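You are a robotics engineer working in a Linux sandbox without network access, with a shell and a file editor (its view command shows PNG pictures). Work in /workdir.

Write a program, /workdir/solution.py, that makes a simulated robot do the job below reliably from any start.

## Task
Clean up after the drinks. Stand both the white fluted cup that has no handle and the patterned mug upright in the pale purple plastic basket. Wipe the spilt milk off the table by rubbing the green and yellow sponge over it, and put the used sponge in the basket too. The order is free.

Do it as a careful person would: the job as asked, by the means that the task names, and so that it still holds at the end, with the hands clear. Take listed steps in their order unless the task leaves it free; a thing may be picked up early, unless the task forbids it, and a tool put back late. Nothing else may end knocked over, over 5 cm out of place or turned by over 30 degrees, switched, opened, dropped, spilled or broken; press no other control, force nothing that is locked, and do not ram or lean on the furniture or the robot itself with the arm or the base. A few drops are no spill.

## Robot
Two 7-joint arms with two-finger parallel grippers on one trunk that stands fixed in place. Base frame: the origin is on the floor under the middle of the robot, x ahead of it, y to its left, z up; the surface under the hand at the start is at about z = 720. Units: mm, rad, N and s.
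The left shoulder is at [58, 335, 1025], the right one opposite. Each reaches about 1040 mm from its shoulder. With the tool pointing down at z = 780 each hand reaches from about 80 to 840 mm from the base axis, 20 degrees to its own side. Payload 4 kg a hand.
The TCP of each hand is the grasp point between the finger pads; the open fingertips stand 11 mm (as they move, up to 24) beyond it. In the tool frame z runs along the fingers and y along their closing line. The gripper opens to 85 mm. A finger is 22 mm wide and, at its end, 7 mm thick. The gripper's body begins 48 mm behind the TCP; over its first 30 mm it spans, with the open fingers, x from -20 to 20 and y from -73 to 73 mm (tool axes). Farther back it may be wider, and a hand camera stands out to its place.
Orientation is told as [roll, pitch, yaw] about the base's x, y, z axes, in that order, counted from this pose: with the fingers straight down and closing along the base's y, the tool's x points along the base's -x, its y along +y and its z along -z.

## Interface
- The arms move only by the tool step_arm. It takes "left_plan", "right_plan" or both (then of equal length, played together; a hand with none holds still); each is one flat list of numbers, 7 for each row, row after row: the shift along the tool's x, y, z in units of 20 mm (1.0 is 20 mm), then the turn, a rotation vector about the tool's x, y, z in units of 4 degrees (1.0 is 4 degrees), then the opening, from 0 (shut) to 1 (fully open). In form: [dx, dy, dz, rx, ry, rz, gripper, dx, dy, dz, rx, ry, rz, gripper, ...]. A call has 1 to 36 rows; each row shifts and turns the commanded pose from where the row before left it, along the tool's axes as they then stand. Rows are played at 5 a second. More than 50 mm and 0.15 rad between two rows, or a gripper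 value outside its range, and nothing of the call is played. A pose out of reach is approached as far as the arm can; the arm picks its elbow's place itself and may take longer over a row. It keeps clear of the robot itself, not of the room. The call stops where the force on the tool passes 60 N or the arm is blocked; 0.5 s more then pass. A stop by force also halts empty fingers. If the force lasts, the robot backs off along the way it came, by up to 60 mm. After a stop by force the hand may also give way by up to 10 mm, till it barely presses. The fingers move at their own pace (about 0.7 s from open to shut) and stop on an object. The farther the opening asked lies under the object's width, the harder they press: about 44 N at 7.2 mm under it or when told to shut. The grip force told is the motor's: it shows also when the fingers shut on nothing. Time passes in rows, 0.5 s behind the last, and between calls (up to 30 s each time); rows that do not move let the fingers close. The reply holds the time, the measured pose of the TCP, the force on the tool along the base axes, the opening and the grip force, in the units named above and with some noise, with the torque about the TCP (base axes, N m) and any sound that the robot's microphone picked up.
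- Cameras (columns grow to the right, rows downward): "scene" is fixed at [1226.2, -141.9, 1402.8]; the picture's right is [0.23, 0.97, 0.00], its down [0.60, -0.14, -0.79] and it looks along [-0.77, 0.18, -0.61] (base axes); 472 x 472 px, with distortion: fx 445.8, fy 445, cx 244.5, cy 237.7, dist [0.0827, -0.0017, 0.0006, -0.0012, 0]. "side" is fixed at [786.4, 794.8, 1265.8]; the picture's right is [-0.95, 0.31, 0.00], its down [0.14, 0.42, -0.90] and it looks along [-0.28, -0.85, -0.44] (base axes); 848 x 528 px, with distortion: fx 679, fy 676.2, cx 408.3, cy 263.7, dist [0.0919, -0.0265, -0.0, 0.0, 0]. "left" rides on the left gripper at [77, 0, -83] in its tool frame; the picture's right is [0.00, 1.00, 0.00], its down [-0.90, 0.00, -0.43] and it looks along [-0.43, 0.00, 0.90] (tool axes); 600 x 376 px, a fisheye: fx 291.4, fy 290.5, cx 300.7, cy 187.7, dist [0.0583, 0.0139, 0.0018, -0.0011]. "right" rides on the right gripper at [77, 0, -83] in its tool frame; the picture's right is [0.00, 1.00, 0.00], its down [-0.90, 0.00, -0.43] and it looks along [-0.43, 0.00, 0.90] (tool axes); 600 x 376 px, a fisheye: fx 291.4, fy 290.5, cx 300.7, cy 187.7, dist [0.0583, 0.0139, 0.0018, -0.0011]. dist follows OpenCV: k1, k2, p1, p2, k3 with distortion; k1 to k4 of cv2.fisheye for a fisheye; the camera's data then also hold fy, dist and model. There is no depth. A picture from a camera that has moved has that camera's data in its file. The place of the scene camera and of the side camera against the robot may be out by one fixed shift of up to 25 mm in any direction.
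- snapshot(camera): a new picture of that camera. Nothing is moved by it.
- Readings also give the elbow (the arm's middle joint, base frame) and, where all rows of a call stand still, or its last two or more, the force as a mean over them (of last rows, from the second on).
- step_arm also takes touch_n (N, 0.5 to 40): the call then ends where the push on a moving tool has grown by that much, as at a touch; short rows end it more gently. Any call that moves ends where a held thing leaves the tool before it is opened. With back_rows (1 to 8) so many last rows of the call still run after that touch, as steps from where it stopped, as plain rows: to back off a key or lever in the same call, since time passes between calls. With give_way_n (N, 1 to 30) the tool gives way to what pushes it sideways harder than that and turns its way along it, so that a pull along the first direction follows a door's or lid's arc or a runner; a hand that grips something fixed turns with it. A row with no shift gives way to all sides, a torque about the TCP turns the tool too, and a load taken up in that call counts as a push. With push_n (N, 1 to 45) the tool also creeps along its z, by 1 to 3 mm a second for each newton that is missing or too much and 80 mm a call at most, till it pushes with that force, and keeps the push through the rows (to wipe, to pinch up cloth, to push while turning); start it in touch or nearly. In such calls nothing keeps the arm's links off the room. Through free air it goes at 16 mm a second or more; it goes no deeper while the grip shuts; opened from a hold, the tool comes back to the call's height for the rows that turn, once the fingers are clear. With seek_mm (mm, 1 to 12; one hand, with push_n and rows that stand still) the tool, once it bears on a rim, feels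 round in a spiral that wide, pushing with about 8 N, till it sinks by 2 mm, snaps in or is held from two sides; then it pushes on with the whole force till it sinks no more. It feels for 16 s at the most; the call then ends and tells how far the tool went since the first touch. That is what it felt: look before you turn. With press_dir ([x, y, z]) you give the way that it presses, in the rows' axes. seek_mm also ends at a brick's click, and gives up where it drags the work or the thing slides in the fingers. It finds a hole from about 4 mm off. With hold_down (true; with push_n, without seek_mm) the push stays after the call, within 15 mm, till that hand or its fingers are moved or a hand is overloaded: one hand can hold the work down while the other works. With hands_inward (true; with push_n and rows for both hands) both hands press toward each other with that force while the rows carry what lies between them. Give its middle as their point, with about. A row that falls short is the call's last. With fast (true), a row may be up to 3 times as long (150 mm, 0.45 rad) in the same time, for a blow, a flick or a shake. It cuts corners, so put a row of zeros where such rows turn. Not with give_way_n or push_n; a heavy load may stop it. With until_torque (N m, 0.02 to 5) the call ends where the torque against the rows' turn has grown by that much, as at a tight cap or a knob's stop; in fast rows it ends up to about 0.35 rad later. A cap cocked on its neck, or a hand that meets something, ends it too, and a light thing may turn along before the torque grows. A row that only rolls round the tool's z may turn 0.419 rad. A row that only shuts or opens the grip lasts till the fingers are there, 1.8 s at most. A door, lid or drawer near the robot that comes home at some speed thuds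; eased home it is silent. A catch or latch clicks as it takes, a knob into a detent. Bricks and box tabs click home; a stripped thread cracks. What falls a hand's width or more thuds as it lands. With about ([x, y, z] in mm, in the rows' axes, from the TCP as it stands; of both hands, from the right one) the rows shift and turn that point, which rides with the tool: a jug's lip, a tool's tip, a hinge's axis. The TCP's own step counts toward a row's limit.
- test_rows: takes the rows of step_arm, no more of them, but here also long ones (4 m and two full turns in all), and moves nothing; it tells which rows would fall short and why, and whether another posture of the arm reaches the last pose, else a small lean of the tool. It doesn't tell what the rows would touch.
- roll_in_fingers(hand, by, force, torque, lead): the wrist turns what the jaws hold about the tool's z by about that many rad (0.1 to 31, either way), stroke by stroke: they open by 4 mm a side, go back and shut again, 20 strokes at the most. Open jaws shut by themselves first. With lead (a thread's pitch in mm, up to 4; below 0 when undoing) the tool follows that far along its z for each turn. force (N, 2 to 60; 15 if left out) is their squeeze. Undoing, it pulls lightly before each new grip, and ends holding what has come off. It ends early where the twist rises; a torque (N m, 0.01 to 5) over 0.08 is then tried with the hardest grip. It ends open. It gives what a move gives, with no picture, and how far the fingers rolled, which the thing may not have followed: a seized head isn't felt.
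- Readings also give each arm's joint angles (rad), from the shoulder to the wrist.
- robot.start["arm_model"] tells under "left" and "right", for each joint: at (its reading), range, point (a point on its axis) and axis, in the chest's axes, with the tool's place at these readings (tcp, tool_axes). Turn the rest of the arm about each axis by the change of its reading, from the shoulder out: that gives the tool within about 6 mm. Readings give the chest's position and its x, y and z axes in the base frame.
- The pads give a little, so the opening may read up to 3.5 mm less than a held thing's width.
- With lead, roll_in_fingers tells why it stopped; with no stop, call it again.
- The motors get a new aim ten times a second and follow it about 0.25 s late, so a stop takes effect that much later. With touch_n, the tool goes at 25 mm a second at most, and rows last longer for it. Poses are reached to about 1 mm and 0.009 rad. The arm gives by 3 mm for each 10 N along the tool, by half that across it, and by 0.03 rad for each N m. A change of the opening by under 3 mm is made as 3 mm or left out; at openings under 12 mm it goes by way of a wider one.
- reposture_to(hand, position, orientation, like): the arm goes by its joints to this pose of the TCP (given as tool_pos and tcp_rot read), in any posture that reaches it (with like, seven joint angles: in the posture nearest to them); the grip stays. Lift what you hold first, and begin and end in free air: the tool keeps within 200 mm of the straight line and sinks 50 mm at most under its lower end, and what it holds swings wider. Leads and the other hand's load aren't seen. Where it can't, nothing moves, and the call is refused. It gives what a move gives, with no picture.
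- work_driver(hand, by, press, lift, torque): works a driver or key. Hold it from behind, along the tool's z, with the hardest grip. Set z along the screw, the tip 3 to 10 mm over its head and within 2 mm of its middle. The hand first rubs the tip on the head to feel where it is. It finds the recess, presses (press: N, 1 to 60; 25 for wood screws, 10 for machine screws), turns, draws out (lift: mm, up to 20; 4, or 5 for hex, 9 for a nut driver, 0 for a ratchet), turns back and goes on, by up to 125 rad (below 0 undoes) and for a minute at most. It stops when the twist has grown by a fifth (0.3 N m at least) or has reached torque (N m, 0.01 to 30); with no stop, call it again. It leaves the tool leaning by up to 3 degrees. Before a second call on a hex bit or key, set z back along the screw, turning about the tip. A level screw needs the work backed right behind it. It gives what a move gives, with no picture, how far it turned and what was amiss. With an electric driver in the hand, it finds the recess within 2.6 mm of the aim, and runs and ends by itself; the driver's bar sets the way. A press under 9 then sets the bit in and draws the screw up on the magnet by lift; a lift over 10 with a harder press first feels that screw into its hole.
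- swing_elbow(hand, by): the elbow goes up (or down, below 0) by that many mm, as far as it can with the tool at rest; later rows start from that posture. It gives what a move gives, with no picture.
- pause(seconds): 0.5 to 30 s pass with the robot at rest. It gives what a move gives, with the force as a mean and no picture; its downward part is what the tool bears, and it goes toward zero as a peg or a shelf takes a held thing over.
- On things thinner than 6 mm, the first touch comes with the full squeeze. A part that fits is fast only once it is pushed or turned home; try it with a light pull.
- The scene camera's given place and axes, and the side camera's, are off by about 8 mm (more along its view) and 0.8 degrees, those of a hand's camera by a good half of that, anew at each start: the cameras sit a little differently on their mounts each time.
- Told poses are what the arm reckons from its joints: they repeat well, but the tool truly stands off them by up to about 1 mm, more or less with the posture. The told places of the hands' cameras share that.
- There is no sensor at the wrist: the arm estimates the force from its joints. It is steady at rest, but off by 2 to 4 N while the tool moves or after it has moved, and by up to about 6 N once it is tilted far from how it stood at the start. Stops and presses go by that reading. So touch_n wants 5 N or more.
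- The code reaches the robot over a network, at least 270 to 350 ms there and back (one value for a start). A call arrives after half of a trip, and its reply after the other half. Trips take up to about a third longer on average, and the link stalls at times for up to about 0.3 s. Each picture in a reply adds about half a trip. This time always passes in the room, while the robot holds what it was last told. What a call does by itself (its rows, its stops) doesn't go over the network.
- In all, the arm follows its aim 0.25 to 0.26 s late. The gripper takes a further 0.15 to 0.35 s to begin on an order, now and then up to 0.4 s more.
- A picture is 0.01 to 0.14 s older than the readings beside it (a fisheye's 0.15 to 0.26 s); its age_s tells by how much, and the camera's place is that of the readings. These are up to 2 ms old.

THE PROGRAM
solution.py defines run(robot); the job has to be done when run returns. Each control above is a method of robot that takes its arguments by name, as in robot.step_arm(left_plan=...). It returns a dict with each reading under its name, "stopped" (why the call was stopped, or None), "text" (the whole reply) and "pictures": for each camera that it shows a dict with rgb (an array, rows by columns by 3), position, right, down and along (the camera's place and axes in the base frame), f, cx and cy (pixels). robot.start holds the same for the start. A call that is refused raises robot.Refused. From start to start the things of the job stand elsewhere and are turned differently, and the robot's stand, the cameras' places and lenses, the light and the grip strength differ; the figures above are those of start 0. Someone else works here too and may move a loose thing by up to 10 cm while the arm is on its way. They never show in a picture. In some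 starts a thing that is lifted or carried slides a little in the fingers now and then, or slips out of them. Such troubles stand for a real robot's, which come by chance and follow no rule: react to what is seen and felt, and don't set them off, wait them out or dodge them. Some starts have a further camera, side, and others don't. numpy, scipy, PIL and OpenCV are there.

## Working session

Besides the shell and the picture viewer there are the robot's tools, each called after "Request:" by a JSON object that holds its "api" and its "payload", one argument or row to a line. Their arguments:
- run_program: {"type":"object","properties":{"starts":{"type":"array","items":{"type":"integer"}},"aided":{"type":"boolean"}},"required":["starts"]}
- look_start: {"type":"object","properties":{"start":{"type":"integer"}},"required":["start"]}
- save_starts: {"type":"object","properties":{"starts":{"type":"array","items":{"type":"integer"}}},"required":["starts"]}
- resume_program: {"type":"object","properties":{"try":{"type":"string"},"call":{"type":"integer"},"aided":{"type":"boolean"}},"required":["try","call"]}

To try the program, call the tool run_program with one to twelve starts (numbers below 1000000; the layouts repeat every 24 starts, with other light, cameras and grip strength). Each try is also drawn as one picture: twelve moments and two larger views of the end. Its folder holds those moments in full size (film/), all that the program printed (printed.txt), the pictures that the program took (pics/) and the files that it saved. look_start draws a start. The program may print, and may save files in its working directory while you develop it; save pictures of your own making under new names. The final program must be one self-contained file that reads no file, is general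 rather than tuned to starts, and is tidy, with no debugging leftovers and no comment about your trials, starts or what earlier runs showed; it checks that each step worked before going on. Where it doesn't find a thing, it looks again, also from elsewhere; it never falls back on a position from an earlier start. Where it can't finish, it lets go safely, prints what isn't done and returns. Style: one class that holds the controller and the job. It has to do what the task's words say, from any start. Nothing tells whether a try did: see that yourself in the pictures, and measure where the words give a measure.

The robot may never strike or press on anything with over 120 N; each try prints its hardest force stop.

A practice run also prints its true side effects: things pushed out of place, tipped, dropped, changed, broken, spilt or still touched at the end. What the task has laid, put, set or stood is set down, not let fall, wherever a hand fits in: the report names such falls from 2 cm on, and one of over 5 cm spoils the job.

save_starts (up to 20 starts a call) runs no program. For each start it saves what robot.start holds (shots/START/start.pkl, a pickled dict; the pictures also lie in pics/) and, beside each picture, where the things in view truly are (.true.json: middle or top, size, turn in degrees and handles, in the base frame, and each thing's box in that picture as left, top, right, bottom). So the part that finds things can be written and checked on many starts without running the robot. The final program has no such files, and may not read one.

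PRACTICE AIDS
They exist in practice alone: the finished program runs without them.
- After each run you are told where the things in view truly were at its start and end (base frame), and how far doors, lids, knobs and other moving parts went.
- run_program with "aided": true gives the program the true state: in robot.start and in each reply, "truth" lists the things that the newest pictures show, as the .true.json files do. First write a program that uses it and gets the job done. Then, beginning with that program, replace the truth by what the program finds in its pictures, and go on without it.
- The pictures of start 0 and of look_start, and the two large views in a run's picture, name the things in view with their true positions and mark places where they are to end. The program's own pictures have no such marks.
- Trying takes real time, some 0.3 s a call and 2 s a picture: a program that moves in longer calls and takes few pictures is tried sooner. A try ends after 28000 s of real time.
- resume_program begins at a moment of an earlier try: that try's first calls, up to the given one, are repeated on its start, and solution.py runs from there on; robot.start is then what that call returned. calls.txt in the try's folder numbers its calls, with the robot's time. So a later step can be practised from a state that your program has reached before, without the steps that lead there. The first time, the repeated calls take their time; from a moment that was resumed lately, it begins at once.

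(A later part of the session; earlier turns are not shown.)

Request:
{"api": "run_program", "payload": {
  "starts": [64,65,66,67,68,69,70,71,72,73,74,75]
}}

```text
start 64: the program ran to its end; ended at 609 s after 209 calls; force stops 0; side effects: mug tipped; sponge was laid on the spill, not wiped over it; patterned mug was let fall 4 cm into its place; picture: runs/029_start64/film.png
truly, at the start (base frame, mm): white fluted cup middle [699.0, 254.0, 757.0], turned 11.0 degrees; plastic basket top [369.0, -71.0, 723.0], turned -12.0 degrees; patterned mug middle [836.0, 214.0, 763.0], turned 6.0 degrees; sponge middle [897.0, 73.0, 736.0]; plastic basket middle [369.0, -71.0, 771.0], turned -12.0 degrees; drinking glass middle [380.0, 400.0, 772.0], turned 90.0 degrees; tiny off-white bottle cap middle [615.0, 350.0, 764.0], turned 90.0 degrees; zip bag middle [400.0, -30.0, 726.0], its own corners [[329.0, 62.0, 728.0], [299.0, -87.0, 726.0], [466.0, -121.0, 724.0], [496.0, 28.0, 725.0]], 100% lying open; large paper tissue middle [371.0, -47.0, 725.0], its own corners [[320.0, 6.0, 727.0], [305.0, -80.0, 726.0], [422.0, -100.0, 725.0], [436.0, -14.0, 724.0]], 100% lying open; small paper tissue middle [372.0, -3.0, 724.0], its own corners [[334.0, 36.0, 725.0], [325.0, -29.0, 724.0], [409.0, -41.0, 724.0], [419.0, 23.0, 724.0]], 100% lying open; tiny off-white bottle middle [615.0, 350.0, 744.0], turned 90.0 degrees; small pink-lidded box lid middle [440.0, 570.0, 761.0], turned 62.0 degrees; steel stapler middle [714.0, 376.0, 729.0], turned 65.0 degrees; small pink-lidded box middle [440.0, 570.0, 741.0], turned 62.0 degrees; steel stapler arm middle [728.0, 369.0, 728.0], turned to -0.0 degrees (shut 0.0, open 13.0)
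truly, at the end (base frame, mm): white fluted cup middle [308.0, -130.0, 760.0], turned -36.0 degrees; plastic basket top [369.0, -71.0, 723.0], turned -12.0 degrees; patterned mug middle [895.0, 183.0, 750.0], turned 59.0 degrees; sponge middle [897.0, 72.0, 736.0]; plastic basket middle [369.0, -71.0, 771.0], turned -12.0 degrees; small pink-lidded box lid middle [440.0, 570.0, 761.0], turned 62.0 degrees; small pink-lidded box middle [440.0, 570.0, 741.0], turned 62.0 degrees; drinking glass middle [380.0, 400.0, 772.0], turned 90.0 degrees; small blue stapler arm middle [445.0, 710.0, 741.0], turned to -0.0 degrees (shut 0.0, open 13.0); black mesh pen cup middle [335.0, 710.0, 769.0], turned 90.0 degrees; small blue stapler middle [445.0, 710.0, 730.0], turned 125.0 degrees; small purple bottle cap middle [705.0, 640.0, 786.0], turned 90.0 degrees; tiny off-white bottle cap middle [615.0, 350.0, 764.0], turned 90.0 degrees; small purple bottle middle [705.0, 640.0, 755.0], turned 90.0 degrees; steel kettle middle [630.0, 822.0, 831.0], turned 90.0 degrees; tiny off-white bottle middle [615.0, 350.0, 744.0], turned 90.0 degrees
truly, parts that move: steel stapler arm turns from 0 (shut) to 13 (open) degrees: -0 at the start, -0 to -0 on the way, -0 at the end; small blue stapler arm turns from 0 (shut) to 13 (open) degrees: -0 at the start, -0 to -0 on the way, -0 at the end
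Trouble: stopped in row 6 (left hand): the held thing left the tool; the commanded pose is now the measured one
Trouble: stopped in row 6 (left hand): the held thing left the tool; the commanded pose is now the measured one
Trouble: the mug is out of reach
Trouble: the mug is out of reach
Trouble: the mug is out of reach
Trouble: the mug is out of reach
Trouble: the mug is out of reach
Trouble: the sponge is out of reach
Trouble: the sponge is out of reach
Trouble: the sponge is out of reach
Trouble: the sponge is out of reach
Trouble: the sponge is out of reach
Trouble: the sponge is out of reach
Trouble: the sponge is out of reach
Trouble: the sponge is out of reach
Trouble: the sponge is out of reach
Trouble: the sponge is out of reach
Trouble: the sponge is out of reach
Not done: mug, milk, sponge

start 65: the program ran to its end; ended at 460 s after 155 calls; force stops 0; side effects: none; picture: runs/029_start65/film.png
truly, at the start (base frame, mm): white fluted cup middle [643.0, -232.0, 757.0], turned -51.0 degrees; plastic basket top [696.0, 150.0, 723.0], turned 170.0 degrees; patterned mug middle [369.0, 218.0, 763.0], turned -26.0 degrees; sponge middle [378.0, -168.0, 736.0]; plastic basket middle [696.0, 150.0, 771.0], turned 170.0 degrees; tiny off-white bottle cap middle [635.0, -350.0, 764.0], turned -90.0 degrees; steel stapler arm middle [522.0, -369.0, 728.0], turned to -0.0 degrees (shut 0.0, open 13.0); tiny off-white bottle middle [635.0, -350.0, 744.0], turned -90.0 degrees; steel stapler middle [535.0, -376.0, 729.0], turned -115.0 degrees
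truly, at the end (base frame, mm): white fluted cup middle [758.0, 209.0, 760.0], turned 9.0 degrees; plastic basket top [696.0, 150.0, 723.0], turned 170.0 degrees; patterned mug middle [671.0, 236.0, 766.0], turned 34.0 degrees; sponge middle [665.0, 76.0, 742.0]; plastic basket middle [696.0, 150.0, 771.0], turned 170.0 degrees; small purple bottle cap middle [545.0, -640.0, 786.0], turned -90.0 degrees; small purple bottle middle [545.0, -640.0, 755.0], turned -90.0 degrees; kettle lid middle [621.0, -802.0, 923.0], turned to -0.0 degrees (shut 0.0, open 85.0); steel stapler arm middle [522.0, -369.0, 728.0], turned to -0.0 degrees (shut 0.0, open 13.0); steel stapler middle [535.0, -376.0, 729.0], turned -115.0 degrees; tiny off-white bottle cap middle [635.0, -350.0, 764.0], turned -90.0 degrees; steel kettle middle [620.0, -822.0, 831.0], turned -90.0 degrees; kettle switch middle [620.0, -898.0, 922.0], turned to -0.0 degrees (shut 0.0, open 12.0); tiny off-white bottle middle [635.0, -350.0, 744.0], turned -90.0 degrees; kettle base middle [620.0, -800.0, 733.0], turned -90.0 degrees; small pink-lidded box lid middle [810.0, -570.0, 761.0], turned -118.0 degrees
truly, parts that move: steel stapler arm turns from 0 (shut) to 13 (open) degrees: -0 at the start, -0 to -0 on the way, -0 at the end; kettle lid turns from 0 (shut) to 85 (open) degrees: -0 at the start, -0 to -0 on the way, -0 at the end; kettle switch turns from 0 (shut) to 12 (open) degrees: -0 at the start, -0 to -0 on the way, -0 at the end
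Trouble: some milk stays on the table
Done.

start 66: the program ran to its end; ended at 296 s after 109 calls; force stops 0; side effects: none; picture: runs/029_start66/film.png
truly, at the start (base frame, mm): white fluted cup middle [580.0, 234.0, 757.0], turned 39.0 degrees; plastic basket top [378.0, -50.0, 723.0], turned 4.0 degrees; patterned mug middle [940.0, -112.0, 763.0], turned 135.0 degrees; sponge middle [836.0, 339.0, 736.0]; plastic basket middle [378.0, -50.0, 771.0], turned 4.0 degrees; zip bag middle [397.0, -2.0, 726.0], its own corners [[303.0, 67.0, 727.0], [315.0, -84.0, 726.0], [485.0, -71.0, 724.0], [473.0, 80.0, 725.0]], 100% lying open; large paper tissue middle [373.0, -26.0, 725.0], its own corners [[310.0, 11.0, 727.0], [319.0, -76.0, 726.0], [436.0, -63.0, 725.0], [427.0, 23.0, 724.0]], 100% lying open; small paper tissue middle [362.0, 17.0, 724.0], its own corners [[315.0, 43.0, 725.0], [323.0, -21.0, 724.0], [409.0, -10.0, 724.0], [400.0, 55.0, 724.0]], 100% lying open; drinking glass middle [380.0, 400.0, 772.0], turned 90.0 degrees; tiny off-white bottle cap middle [615.0, 350.0, 764.0], turned 90.0 degrees
truly, at the end (base frame, mm): white fluted cup middle [435.0, -118.0, 760.0], turned 39.0 degrees; plastic basket top [378.0, -50.0, 723.0], turned 4.0 degrees; patterned mug middle [324.0, -110.0, 766.0], turned 124.0 degrees; sponge middle [354.0, 3.0, 743.0]; plastic basket middle [378.0, -50.0, 771.0], turned 4.0 degrees; small pink-lidded box lid middle [440.0, 570.0, 761.0], turned 62.0 degrees; small pink-lidded box middle [440.0, 570.0, 741.0], turned 62.0 degrees; kettle lid middle [629.0, 802.0, 923.0], turned to -0.0 degrees (shut 0.0, open 85.0); drinking glass middle [380.0, 400.0, 772.0], turned 90.0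 degrees; small blue stapler arm middle [445.0, 710.0, 741.0], turned to -0.0 degrees (shut 0.0, open 13.0); black mesh pen cup middle [335.0, 710.0, 769.0], turned 90.0 degrees; small blue stapler middle [445.0, 710.0, 730.0], turned 125.0 degrees; small purple bottle cap middle [705.0, 640.0, 786.0], turned 90.0 degrees; tiny off-white bottle cap middle [615.0, 350.0, 764.0], turned 90.0 degrees; small purple bottle middle [705.0, 640.0, 755.0], turned 90.0 degrees; steel kettle middle [630.0, 822.0, 831.0], turned 90.0 degrees
truly, parts that move: steel stapler arm turns from 0 (shut) to 13 (open) degrees: -0 at the start, -0 to -0 on the way, -0 at the end; table cutlery drawer slides from 0 (shut) to 280 (open) mm: 0 at the start, 0 to 0 on the way, 0 at the end; kettle lid turns from 0 (shut) to 85 (open) degrees: -0 at the start, -0 to -0 on the way, -0 at the end; small blue stapler arm turns from 0 (shut) to 13 (open) degrees: -0 at the start, -0 to -0 on the way, -0 at the end
Done.

start 67: the program ran to its end; ended at 339 s after 122 calls; force stops 0; side effects: none; picture: runs/029_start67/film.png
truly, at the start (base frame, mm): white fluted cup middle [586.0, 266.0, 757.0], turned 14.0 degrees; plastic basket top [434.0, -155.0, 723.0], turned 82.0 degrees; patterned mug middle [948.0, -117.0, 763.0], turned -119.0 degrees; sponge middle [933.0, 39.0, 736.0]; plastic basket middle [434.0, -155.0, 771.0], turned 82.0 degrees; large paper tissue middle [410.0, -155.0, 725.0], its own corners [[360.0, -208.0, 727.0], [446.0, -218.0, 726.0], [460.0, -101.0, 725.0], [374.0, -91.0, 724.0]], 100% lying open; small paper tissue middle [366.0, -156.0, 724.0], its own corners [[329.0, -196.0, 725.0], [394.0, -202.0, 724.0], [402.0, -116.0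, 724.0], [337.0, -110.0, 724.0]], 100% lying open; zip bag middle [391.0, -126.0, 726.0], its own corners [[304.0, -202.0, 727.0], [454.0, -224.0, 726.0], [478.0, -55.0, 724.0], [328.0, -34.0, 725.0]], 100% lying open; drinking glass middle [380.0, 400.0, 772.0], turned 90.0 degrees
truly, at the end (base frame, mm): white fluted cup middle [512.0, -115.0, 760.0], turned 14.0 degrees; plastic basket top [434.0, -155.0, 723.0], turned 82.0 degrees; patterned mug middle [484.0, -206.0, 766.0], turned 150.0 degrees; sponge middle [387.0, -122.0, 742.0]; plastic basket middle [434.0, -155.0, 771.0], turned 82.0 degrees; small pink-lidded box lid middle [440.0, 570.0, 761.0], turned 62.0 degrees; small pink-lidded box middle [440.0, 570.0, 741.0], turned 62.0 degrees; kettle lid middle [629.0, 802.0, 923.0], turned to -0.0 degrees (shut 0.0, open 85.0); drinking glass middle [380.0, 400.0, 772.0], turned 90.0 degrees; small blue stapler arm middle [445.0, 710.0, 741.0], turned to -0.0 degrees (shut 0.0, open 13.0); black mesh pen cup middle [335.0, 710.0, 769.0], turned 90.0 degrees; small blue stapler middle [445.0, 710.0, 730.0], turned 125.0 degrees; small purple bottle cap middle [705.0, 640.0, 786.0], turned 90.0 degrees; tiny off-white bottle cap middle [615.0, 350.0, 764.0], turned 90.0 degrees; small purple bottle middle [705.0, 640.0, 755.0], turned 90.0 degrees; steel kettle middle [630.0, 822.0, 831.0], turned 90.0 degrees
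truly, parts that move: steel stapler arm turns from 0 (shut) to 13 (open) degrees: -0 at the start, -0 to -0 on the way, -0 at the end; table cutlery drawer slides from 0 (shut) to 280 (open) mm: 0 at the start, 0 to 0 on the way, 0 at the end; kettle lid turns from 0 (shut) to 85 (open) degrees: -0 at the start, -0 to -0 on the way, -0 at the end; small blue stapler arm turns from 0 (shut) to 13 (open) degrees: -0 at the start, -0 to -0 on the way, -0 at the end
Done.

start 68: the program ran to its end; ended at 426 s after 192 calls; force stops 0; side effects: none; picture: runs/029_start68/film.png
truly, at the start (base frame, mm): white fluted cup middle [447.0, 324.0, 757.0], turned 73.0 degrees; plastic basket top [343.0, -77.0, 723.0], turned 10.0 degrees; patterned mug middle [842.0, -163.0, 763.0], turned -155.0 degrees; sponge middle [813.0, 256.0, 736.0]; plastic basket middle [343.0, -77.0, 771.0], turned 10.0 degrees; tiny off-white bottle cap middle [565.0, 400.0, 764.0], turned 90.0 degrees; tiny off-white bottle middle [565.0, 400.0, 744.0], turned 90.0 degrees; zip bag middle [356.0, -26.0, 726.0], its own corners [[256.0, 33.0, 727.0], [283.0, -116.0, 726.0], [452.0, -86.0, 724.0], [424.0, 64.0, 725.0]], 100% lying open; large paper tissue middle [335.0, -53.0, 725.0], its own corners [[269.0, -23.0, 727.0], [286.0, -108.0, 726.0], [402.0, -84.0, 725.0], [384.0, 1.0, 724.0]], 100% lying open; small paper tissue middle [320.0, -12.0, 724.0], its own corners [[270.0, 10.0, 725.0], [285.0, -53.0, 724.0], [369.0, -33.0, 724.0], [354.0, 30.0, 724.0]], 100% lying open; drinking glass middle [330.0, 450.0, 772.0], turned 90.0 degrees; steel stapler middle [664.0, 426.0, 729.0], turned 65.0 degrees; steel stapler arm middle [678.0, 419.0, 728.0], turned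 to -0.0 degrees (shut 0.0, open 13.0)
truly, at the end (base frame, mm): white fluted cup middle [420.0, 384.0, 757.0], turned 78.0 degrees; plastic basket top [343.0, -77.0, 723.0], turned 10.0 degrees; patterned mug middle [387.0, -131.0, 766.0], turned 166.0 degrees; sponge middle [334.0, -24.0, 743.0]; plastic basket middle [343.0, -77.0, 771.0], turned 10.0 degrees; small pink-lidded box lid middle [390.0, 620.0, 761.0], turned 62.0 degrees; small pink-lidded box middle [390.0, 620.0, 741.0], turned 62.0 degrees; drinking glass middle [330.0, 450.0, 772.0], turned 90.0 degrees; tiny off-white bottle cap middle [565.0, 400.0, 764.0], turned 90.0 degrees; kettle lid middle [579.0, 852.0, 923.0], turned to -0.0 degrees (shut 0.0, open 85.0); small purple bottle cap middle [655.0, 690.0, 786.0], turned 90.0 degrees; tiny off-white bottle middle [565.0, 400.0, 744.0], turned 90.0 degrees; small blue stapler arm middle [395.0, 760.0, 741.0], turned to -0.0 degrees (shut 0.0, open 13.0); small purple bottle middle [655.0, 690.0, 755.0], turned 90.0 degrees; small blue stapler middle [395.0, 760.0, 730.0], turned 125.0 degrees; black mesh pen cup middle [285.0, 760.0, 769.0], turned 90.0 degrees
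truly, parts that move: steel stapler arm turns from 0 (shut) to 13 (open) degrees: -0 at the start, -0 to -0 on the way, -0 at the end; table cutlery drawer slides from 0 (shut) to 280 (open) mm: 0 at the start, 0 to 0 on the way, 0 at the end; small blue stapler arm turns from 0 (shut) to 13 (open) degrees: -0 at the start, -0 to -0 on the way, -0 at the end; kettle lid turns from 0 (shut) to 85 (open) degrees: -0 at the start, -0 to -0 on the way, -0 at the end
Trouble: the fingers met something on their way to the cup
Trouble: the fingers met something on their way to the cup
Trouble: the fingers met something on their way to the cup
Trouble: the fingers met something on their way to the cup
Trouble: the fingers met something on their way to the cup
Trouble: the fingers met something on their way to the cup
Not done: cup

start 69: the program ran to its end; ended at 247 s after 98 calls; force stops 0; side effects: none; picture: runs/029_start69/film.png
truly, at the start (base frame, mm): white fluted cup middle [576.0, -50.0, 757.0], turned 17.0 degrees; plastic basket top [800.0, 202.0, 723.0], turned 77.0 degrees; patterned mug middle [369.0, 50.0, 763.0], turned -179.0 degrees; sponge middle [497.0, -207.0, 736.0]; plastic basket middle [800.0, 202.0, 771.0], turned 77.0 degrees
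truly, at the end (base frame, mm): white fluted cup middle [881.0, 235.0, 760.0], turned 17.0 degrees; plastic basket top [800.0, 202.0, 723.0], turned 77.0 degrees; patterned mug middle [849.0, 139.0, 766.0], turned 111.0 degrees; sponge middle [748.0, 212.0, 743.0]; plastic basket middle [800.0, 202.0, 771.0], turned 77.0 degrees; small purple bottle cap middle [595.0, -590.0, 786.0], turned -90.0 degrees; kettle lid middle [671.0, -752.0, 923.0], turned to -0.0 degrees (shut 0.0, open 85.0); small purple bottle middle [595.0, -590.0, 755.0], turned -90.0 degrees; kettle switch middle [670.0, -848.0, 922.0], turned to -0.0 degrees (shut 0.0, open 12.0); steel kettle middle [670.0, -772.0, 831.0], turned -90.0 degrees; steel stapler arm middle [572.0, -320.0, 728.0], turned to -0.0 degrees (shut 0.0, open 13.0); steel stapler middle [585.0, -326.0, 729.0], turned -115.0 degrees; kettle base middle [670.0, -750.0, 733.0], turned -90.0 degrees; tiny off-white bottle cap middle [685.0, -300.0, 764.0], turned -90.0 degrees
truly, parts that move: steel stapler arm turns from 0 (shut) to 13 (open) degrees: -0 at the start, -0 to -0 on the way, -0 at the end; kettle lid turns from 0 (shut) to 85 (open) degrees: -0 at the start, -0 to -0 on the way, -0 at the end; kettle switch turns from 0 (shut) to 12 (open) degrees: -0 at the start, -0 to -0 on the way, -0 at the end
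Done.

start 70: the program ran to its end; ended at 315 s after 121 calls; force stops 0; side effects: none; picture: runs/029_start70/film.png
truly, at the start (base frame, mm): white fluted cup middle [636.0, 295.0, 757.0], turned 177.0 degrees; plastic basket top [451.0, -138.0, 723.0], turned -81.0 degrees; patterned mug middle [854.0, -75.0, 763.0], turned 164.0 degrees; sponge middle [887.0, 42.0, 736.0]; plastic basket middle [451.0, -138.0, 771.0], turned -81.0 degrees; tiny off-white bottle cap middle [615.0, 400.0, 764.0], turned 90.0 degrees; drinking glass middle [380.0, 450.0, 772.0], turned 90.0 degrees; tiny off-white bottle middle [615.0, 400.0, 744.0], turned 90.0 degrees; steel stapler middle [714.0, 426.0, 729.0], turned 65.0 degrees; large paper tissue middle [473.0, -131.0, 725.0], its own corners [[505.0, -65.0, 727.0], [420.0, -81.0, 726.0], [442.0, -197.0, 725.0], [527.0, -181.0, 724.0]], 100% lying open; zip bag middle [500.0, -153.0, 726.0], its own corners [[561.0, -54.0, 727.0], [411.0, -78.0, 726.0], [438.0, -247.0, 724.0], [588.0, -222.0, 725.0]], 100% lying open; steel stapler arm middle [728.0, 420.0, 728.0], turned to -0.0 degrees (shut 0.0, open 13.0); small paper tissue middle [515.0, -117.0, 724.0], its own corners [[538.0, -68.0, 725.0], [475.0, -81.0, 724.0], [492.0, -166.0, 724.0], [556.0, -152.0, 724.0]], 100% lying open
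truly, at the end (base frame, mm): white fluted cup middle [374.0, -97.0, 760.0], turned 177.0 degrees; plastic basket top [451.0, -138.0, 723.0], turned -81.0 degrees; patterned mug middle [375.0, -190.0, 766.0], turned 151.0 degrees; sponge middle [503.0, -130.0, 743.0]; plastic basket middle [451.0, -138.0, 771.0], turned -81.0 degrees; small pink-lidded box lid middle [440.0, 620.0, 761.0], turned 62.0 degrees; small pink-lidded box middle [440.0, 620.0, 741.0], turned 62.0 degrees; drinking glass middle [380.0, 450.0, 772.0], turned 90.0 degrees; tiny off-white bottle cap middle [615.0, 400.0, 764.0], turned 90.0 degrees; small blue stapler arm middle [445.0, 760.0, 741.0], turned to -0.0 degrees (shut 0.0, open 13.0); black mesh pen cup middle [335.0, 760.0, 769.0], turned 90.0 degrees; small purple bottle cap middle [705.0, 690.0, 786.0], turned 90.0 degrees; small blue stapler middle [445.0, 760.0, 730.0], turned 125.0 degrees; tiny off-white bottle middle [615.0, 400.0, 744.0], turned 90.0 degrees; small purple bottle middle [705.0, 690.0, 755.0], turned 90.0 degrees; steel stapler middle [714.0, 426.0, 729.0], turned 65.0 degrees
truly, parts that move: steel stapler arm turns from 0 (shut) to 13 (open) degrees: -0 at the start, -0 to -0 on the way, -0 at the end; small blue stapler arm turns from 0 (shut) to 13 (open) degrees: -0 at the start, -0 to -0 on the way, -0 at the end
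Done.

start 71: the program ran to its end; ended at 261 s after 89 calls; force stops 0; side effects: none; picture: runs/029_start71/film.png
truly, at the start (base frame, mm): white fluted cup middle [666.0, -288.0, 757.0], turned 141.0 degrees; plastic basket top [779.0, 224.0, 723.0], turned -90.0 degrees; patterned mug middle [435.0, 306.0, 763.0], turned 172.0 degrees; sponge middle [311.0, -8.0, 736.0]; plastic basket middle [779.0, 224.0, 771.0], turned -90.0 degrees
truly, at the end (base frame, mm): white fluted cup middle [708.0, 170.0, 760.0], turned 71.0 degrees; plastic basket top [779.0, 224.0, 723.0], turned -90.0 degrees; patterned mug middle [697.0, 265.0, 766.0], turned -138.0 degrees; sponge middle [837.0, 199.0, 742.0]; plastic basket middle [779.0, 224.0, 771.0], turned -90.0 degrees; kettle lid middle [571.0, -752.0, 923.0], turned to -0.0 degrees (shut 0.0, open 85.0); small purple bottle cap middle [495.0, -590.0, 786.0], turned -90.0 degrees; small purple bottle middle [495.0, -590.0, 755.0], turned -90.0 degrees; kettle switch middle [570.0, -848.0, 922.0], turned to -0.0 degrees (shut 0.0, open 12.0); steel kettle middle [570.0, -772.0, 831.0], turned -90.0 degrees; kettle base middle [570.0, -750.0, 733.0], turned -90.0 degrees; steel stapler middle [485.0, -326.0, 729.0], turned -115.0 degrees; steel stapler arm middle [472.0, -319.0, 728.0], turned to -0.0 degrees (shut 0.0, open 13.0); tiny off-white bottle cap middle [585.0, -300.0, 764.0], turned -90.0 degrees; small pink-lidded box lid middle [760.0, -520.0, 761.0], turned -118.0 degrees; tiny off-white bottle middle [585.0, -300.0, 744.0], turned -90.0 degrees
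truly, parts that move: steel stapler arm turns from 0 (shut) to 13 (open) degrees: -0 at the start, -0 to -0 on the way, -0 at the end; small blue stapler arm turns from 0 (shut) to 13 (open) degrees: -0 at the start, -0 to -0 on the way, -0 at the end; kettle lid turns from 0 (shut) to 85 (open) degrees: -0 at the start, -0 to -0 on the way, -0 at the end; kettle switch turns from 0 (shut) to 12 (open) degrees: -0 at the start, -0 to -0 on the way, -0 at the end
Done.

start 72: the program ran to its end; ended at 292 s after 110 calls; force stops 0; side effects: none; picture: runs/029_start72/film.png
truly, at the start (base frame, mm): white fluted cup middle [665.0, 170.0, 757.0], turned 175.0 degrees; plastic basket top [328.0, -89.0, 723.0], turned 4.0 degrees; patterned mug middle [812.0, -173.0, 763.0], turned 169.0 degrees; sponge middle [595.0, 269.0, 736.0]; plastic basket middle [328.0, -89.0, 771.0], turned 4.0 degrees; tiny off-white bottle cap middle [565.0, 400.0, 764.0], turned 90.0 degrees; drinking glass middle [330.0, 450.0, 772.0], turned 90.0 degrees; tiny off-white bottle middle [565.0, 400.0, 744.0], turned 90.0 degrees; zip bag middle [347.0, -40.0, 726.0], its own corners [[254.0, 29.0, 727.0], [264.0, -122.0, 726.0], [435.0, -110.0, 724.0], [423.0, 42.0, 725.0]], 100% lying open; large paper tissue middle [323.0, -64.0, 725.0], its own corners [[260.0, -27.0, 727.0], [269.0, -114.0, 726.0], [386.0, -102.0, 725.0], [377.0, -15.0, 724.0]], 100% lying open; small paper tissue middle [312.0, -21.0, 724.0], its own corners [[265.0, 5.0, 725.0], [274.0, -59.0, 724.0], [359.0, -48.0, 724.0], [351.0, 16.0, 724.0]], 100% lying open
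truly, at the end (base frame, mm): white fluted cup middle [388.0, -158.0, 760.0], turned 175.0 degrees; plastic basket top [328.0, -89.0, 723.0], turned 4.0 degrees; patterned mug middle [274.0, -149.0, 766.0], turned 122.0 degrees; sponge middle [323.0, -36.0, 743.0]; plastic basket middle [328.0, -89.0, 771.0], turned 4.0 degrees; small pink-lidded box lid middle [390.0, 620.0, 761.0], turned 62.0 degrees; small pink-lidded box middle [390.0, 620.0, 741.0], turned 62.0 degrees; drinking glass middle [330.0, 450.0, 772.0], turned 90.0 degrees; tiny off-white bottle cap middle [565.0, 400.0, 764.0], turned 90.0 degrees; kettle lid middle [579.0, 852.0, 923.0], turned to -0.0 degrees (shut 0.0, open 85.0); small purple bottle cap middle [655.0, 690.0, 786.0], turned 90.0 degrees; tiny off-white bottle middle [565.0, 400.0, 744.0], turned 90.0 degrees; small blue stapler arm middle [395.0, 760.0, 741.0], turned to -0.0 degrees (shut 0.0, open 13.0); small purple bottle middle [655.0, 690.0, 755.0], turned 90.0 degrees; small blue stapler middle [395.0, 760.0, 730.0], turned 125.0 degrees; black mesh pen cup middle [285.0, 760.0, 769.0], turned 90.0 degrees
truly, parts that move: steel stapler arm turns from 0 (shut) to 13 (open) degrees: -0 at the start, -0 to -0 on the way, -0 at the end; table cutlery drawer slides from 0 (shut) to 280 (open) mm: 0 at the start, 0 to 0 on the way, 0 at the end; kettle lid turns from 0 (shut) to 85 (open) degrees: -0 at the start, -0 to -0 on the way, -0 at the end; small blue stapler arm turns from 0 (shut) to 13 (open) degrees: -0 at the start, -0 to -0 on the way, -0 at the end
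Done.

start 73: the program ran to its end; ended at 263 s after 92 calls; force stops 0; side effects: none; picture: runs/029_start73/film.png
truly, at the start (base frame, mm): white fluted cup middle [623.0, 251.0, 757.0], turned -127.0 degrees; plastic basket top [436.0, -138.0, 723.0], turned 0.0 degrees; patterned mug middle [873.0, -20.0, 763.0], turned 150.0 degrees; sponge middle [888.0, 197.0, 736.0]; plastic basket middle [436.0, -138.0, 771.0], turned 0.0 degrees; large paper tissue middle [433.0, -114.0, 725.0], its own corners [[373.0, -72.0, 727.0], [375.0, -159.0, 726.0], [493.0, -155.0, 725.0], [490.0, -68.0, 724.0]], 100% lying open; zip bag middle [458.0, -91.0, 726.0], its own corners [[370.0, -15.0, 727.0], [371.0, -167.0, 726.0], [542.0, -166.0, 724.0], [540.0, -14.0, 725.0]], 100% lying open; small paper tissue middle [424.0, -70.0, 724.0], its own corners [[379.0, -40.0, 725.0], [384.0, -105.0, 724.0], [469.0, -100.0, 724.0], [465.0, -35.0, 724.0]], 100% lying open; drinking glass middle [380.0, 400.0, 772.0], turned 90.0 degrees; tiny off-white bottle cap middle [615.0, 350.0, 764.0], turned 90.0 degrees; tiny off-white bottle middle [615.0, 350.0, 744.0], turned 90.0 degrees
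truly, at the end (base frame, mm): white fluted cup middle [490.0, -207.0, 760.0], turned -127.0 degrees; plastic basket top [436.0, -138.0, 723.0], turned 0.0 degrees; patterned mug middle [397.0, -208.0, 766.0], turned 40.0 degrees; sponge middle [459.0, -60.0, 742.0]; plastic basket middle [436.0, -138.0, 771.0], turned 0.0 degrees; small pink-lidded box lid middle [440.0, 570.0, 761.0], turned 62.0 degrees; small pink-lidded box middle [440.0, 570.0, 741.0], turned 62.0 degrees; drinking glass middle [380.0, 400.0, 772.0], turned 90.0 degrees; small blue stapler arm middle [445.0, 710.0, 741.0], turned to -0.0 degrees (shut 0.0, open 13.0); black mesh pen cup middle [335.0, 710.0, 769.0], turned 90.0 degrees; small blue stapler middle [445.0, 710.0, 730.0], turned 125.0 degrees; small purple bottle cap middle [705.0, 640.0, 786.0], turned 90.0 degrees; tiny off-white bottle cap middle [615.0, 350.0, 764.0], turned 90.0 degrees; small purple bottle middle [705.0, 640.0, 755.0], turned 90.0 degrees; steel kettle middle [630.0, 822.0, 831.0], turned 90.0 degrees; tiny off-white bottle middle [615.0, 350.0, 744.0], turned 90.0 degrees
truly, parts that move: steel stapler arm turns from 0 (shut) to 13 (open) degrees: -0 at the start, -0 to -0 on the way, -0 at the end; table cutlery drawer slides from 0 (shut) to 280 (open) mm: 0 at the start, 0 to 0 on the way, 0 at the end; small blue stapler arm turns from 0 (shut) to 13 (open) degrees: -0 at the start, -0 to -0 on the way, -0 at the end
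Done.

start 74: the program ran to its end; ended at 281 s after 102 calls; force stops 0; side effects: none; picture: runs/029_start74/film.png
truly, at the start (base frame, mm): white fluted cup middle [451.0, 316.0, 757.0], turned -83.0 degrees; plastic basket top [493.0, -115.0, 723.0], turned -179.0 degrees; patterned mug middle [707.0, -161.0, 763.0], turned 32.0 degrees; sponge middle [860.0, 208.0, 736.0]; plastic basket middle [493.0, -115.0, 771.0], turned -179.0 degrees; small paper tissue middle [506.0, -182.0, 724.0], its own corners [[551.0, -211.0, 725.0], [546.0, -146.0, 724.0], [460.0, -153.0, 724.0], [465.0, -218.0, 724.0]], 100% lying open; zip bag middle [472.0, -162.0, 726.0], its own corners [[562.0, -236.0, 728.0], [558.0, -84.0, 726.0], [387.0, -88.0, 724.0], [391.0, -240.0, 725.0]], 100% lying open; large paper tissue middle [497.0, -139.0, 725.0], its own corners [[558.0, -179.0, 727.0], [553.0, -92.0, 726.0], [435.0, -99.0, 725.0], [440.0, -185.0, 724.0]], 100% lying open; tiny off-white bottle cap middle [565.0, 400.0, 764.0], turned 90.0 degrees
truly, at the end (base frame, mm): white fluted cup middle [544.0, -44.0, 760.0], turned -83.0 degrees; plastic basket top [493.0, -115.0, 723.0], turned -179.0 degrees; patterned mug middle [455.0, -36.0, 766.0], turned 42.0 degrees; sponge middle [478.0, -168.0, 742.0]; plastic basket middle [493.0, -115.0, 771.0], turned -179.0 degrees; small pink-lidded box lid middle [390.0, 620.0, 761.0], turned 62.0 degrees; small pink-lidded box middle [390.0, 620.0, 741.0], turned 62.0 degrees; drinking glass middle [330.0, 450.0, 772.0], turned 90.0 degrees; tiny off-white bottle cap middle [565.0, 400.0, 764.0], turned 90.0 degrees; small purple bottle cap middle [655.0, 690.0, 786.0], turned 90.0 degrees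; tiny off-white bottle middle [565.0, 400.0, 744.0], turned 90.0 degrees; small blue stapler arm middle [395.0, 760.0, 741.0], turned to -0.0 degrees (shut 0.0, open 13.0); small purple bottle middle [655.0, 690.0, 755.0], turned 90.0 degrees; small blue stapler middle [395.0, 760.0, 730.0], turned 125.0 degrees; black mesh pen cup middle [285.0, 760.0, 769.0], turned 90.0 degrees; steel stapler middle [664.0, 426.0, 729.0], turned 65.0 degrees
truly, parts that move: steel stapler arm turns from 0 (shut) to 13 (open) degrees: -0 at the start, -0 to -0 on the way, -0 at the end; table cutlery drawer slides from 0 (shut) to 280 (open) mm: 0 at the start, 0 to 0 on the way, 0 at the end; small blue stapler arm turns from 0 (shut) to 13 (open) degrees: -0 at the start, -0 to -0 on the way, -0 at the end
Done.

start 75: the program ran to its end; ended at 302 s after 101 calls; force stops 0; side effects: none; picture: runs/029_start75/film.png
truly, at the start (base frame, mm): white fluted cup middle [467.0, 215.0, 757.0], turned -53.0 degrees; plastic basket top [422.0, -175.0, 723.0], turned 90.0 degrees; patterned mug middle [714.0, 4.0, 763.0], turned -89.0 degrees; sponge middle [901.0, -55.0, 736.0]; plastic basket middle [421.0, -174.0, 771.0], turned 90.0 degrees; large paper tissue middle [398.0, -178.0, 725.0], its own corners [[357.0, -238.0, 727.0], [443.0, -235.0, 726.0], [439.0, -117.0, 725.0], [353.0, -120.0, 724.0]], 100% lying open; zip bag middle [375.0, -152.0, 726.0], its own corners [[300.0, -241.0, 727.0], [451.0, -240.0, 726.0], [451.0, -69.0, 724.0], [299.0, -70.0, 725.0]], 100% lying open; small paper tissue middle [354.0, -186.0, 724.0], its own corners [[324.0, -230.0, 725.0], [389.0, -227.0, 724.0], [385.0, -141.0, 724.0], [320.0, -144.0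, 724.0]], 100% lying open
truly, at the end (base frame, mm): white fluted cup middle [492.0, -125.0, 760.0], turned -54.0 degrees; plastic basket top [422.0, -175.0, 723.0], turned 90.0 degrees; patterned mug middle [479.0, -219.0, 766.0], turned 148.0 degrees; sponge middle [352.0, -174.0, 742.0]; plastic basket middle [422.0, -175.0, 771.0], turned 90.0 degrees; small pink-lidded box lid middle [440.0, 570.0, 761.0], turned 62.0 degrees; small pink-lidded box middle [440.0, 570.0, 741.0], turned 62.0 degrees; drinking glass middle [380.0, 400.0, 772.0], turned 90.0 degrees; small blue stapler arm middle [445.0, 710.0, 741.0], turned to -0.0 degrees (shut 0.0, open 13.0); black mesh pen cup middle [335.0, 710.0, 769.0], turned 90.0 degrees; small blue stapler middle [445.0, 710.0, 730.0], turned 125.0 degrees; small purple bottle cap middle [705.0, 640.0, 786.0], turned 90.0 degrees; tiny off-white bottle cap middle [615.0, 350.0, 764.0], turned 90.0 degrees; small purple bottle middle [705.0, 640.0, 755.0], turned 90.0 degrees; steel kettle middle [630.0, 822.0, 831.0], turned 90.0 degrees; tiny off-white bottle middle [615.0, 350.0, 744.0], turned 90.0 degrees
truly, parts that move: steel stapler arm turns from 0 (shut) to 13 (open) degrees: -0 at the start, -0 to -0 on the way, -0 at the end; small blue stapler arm turns from 0 (shut) to 13 (open) degrees: -0 at the start, -0 to -0 on the way, -0 at the end
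Done.
```

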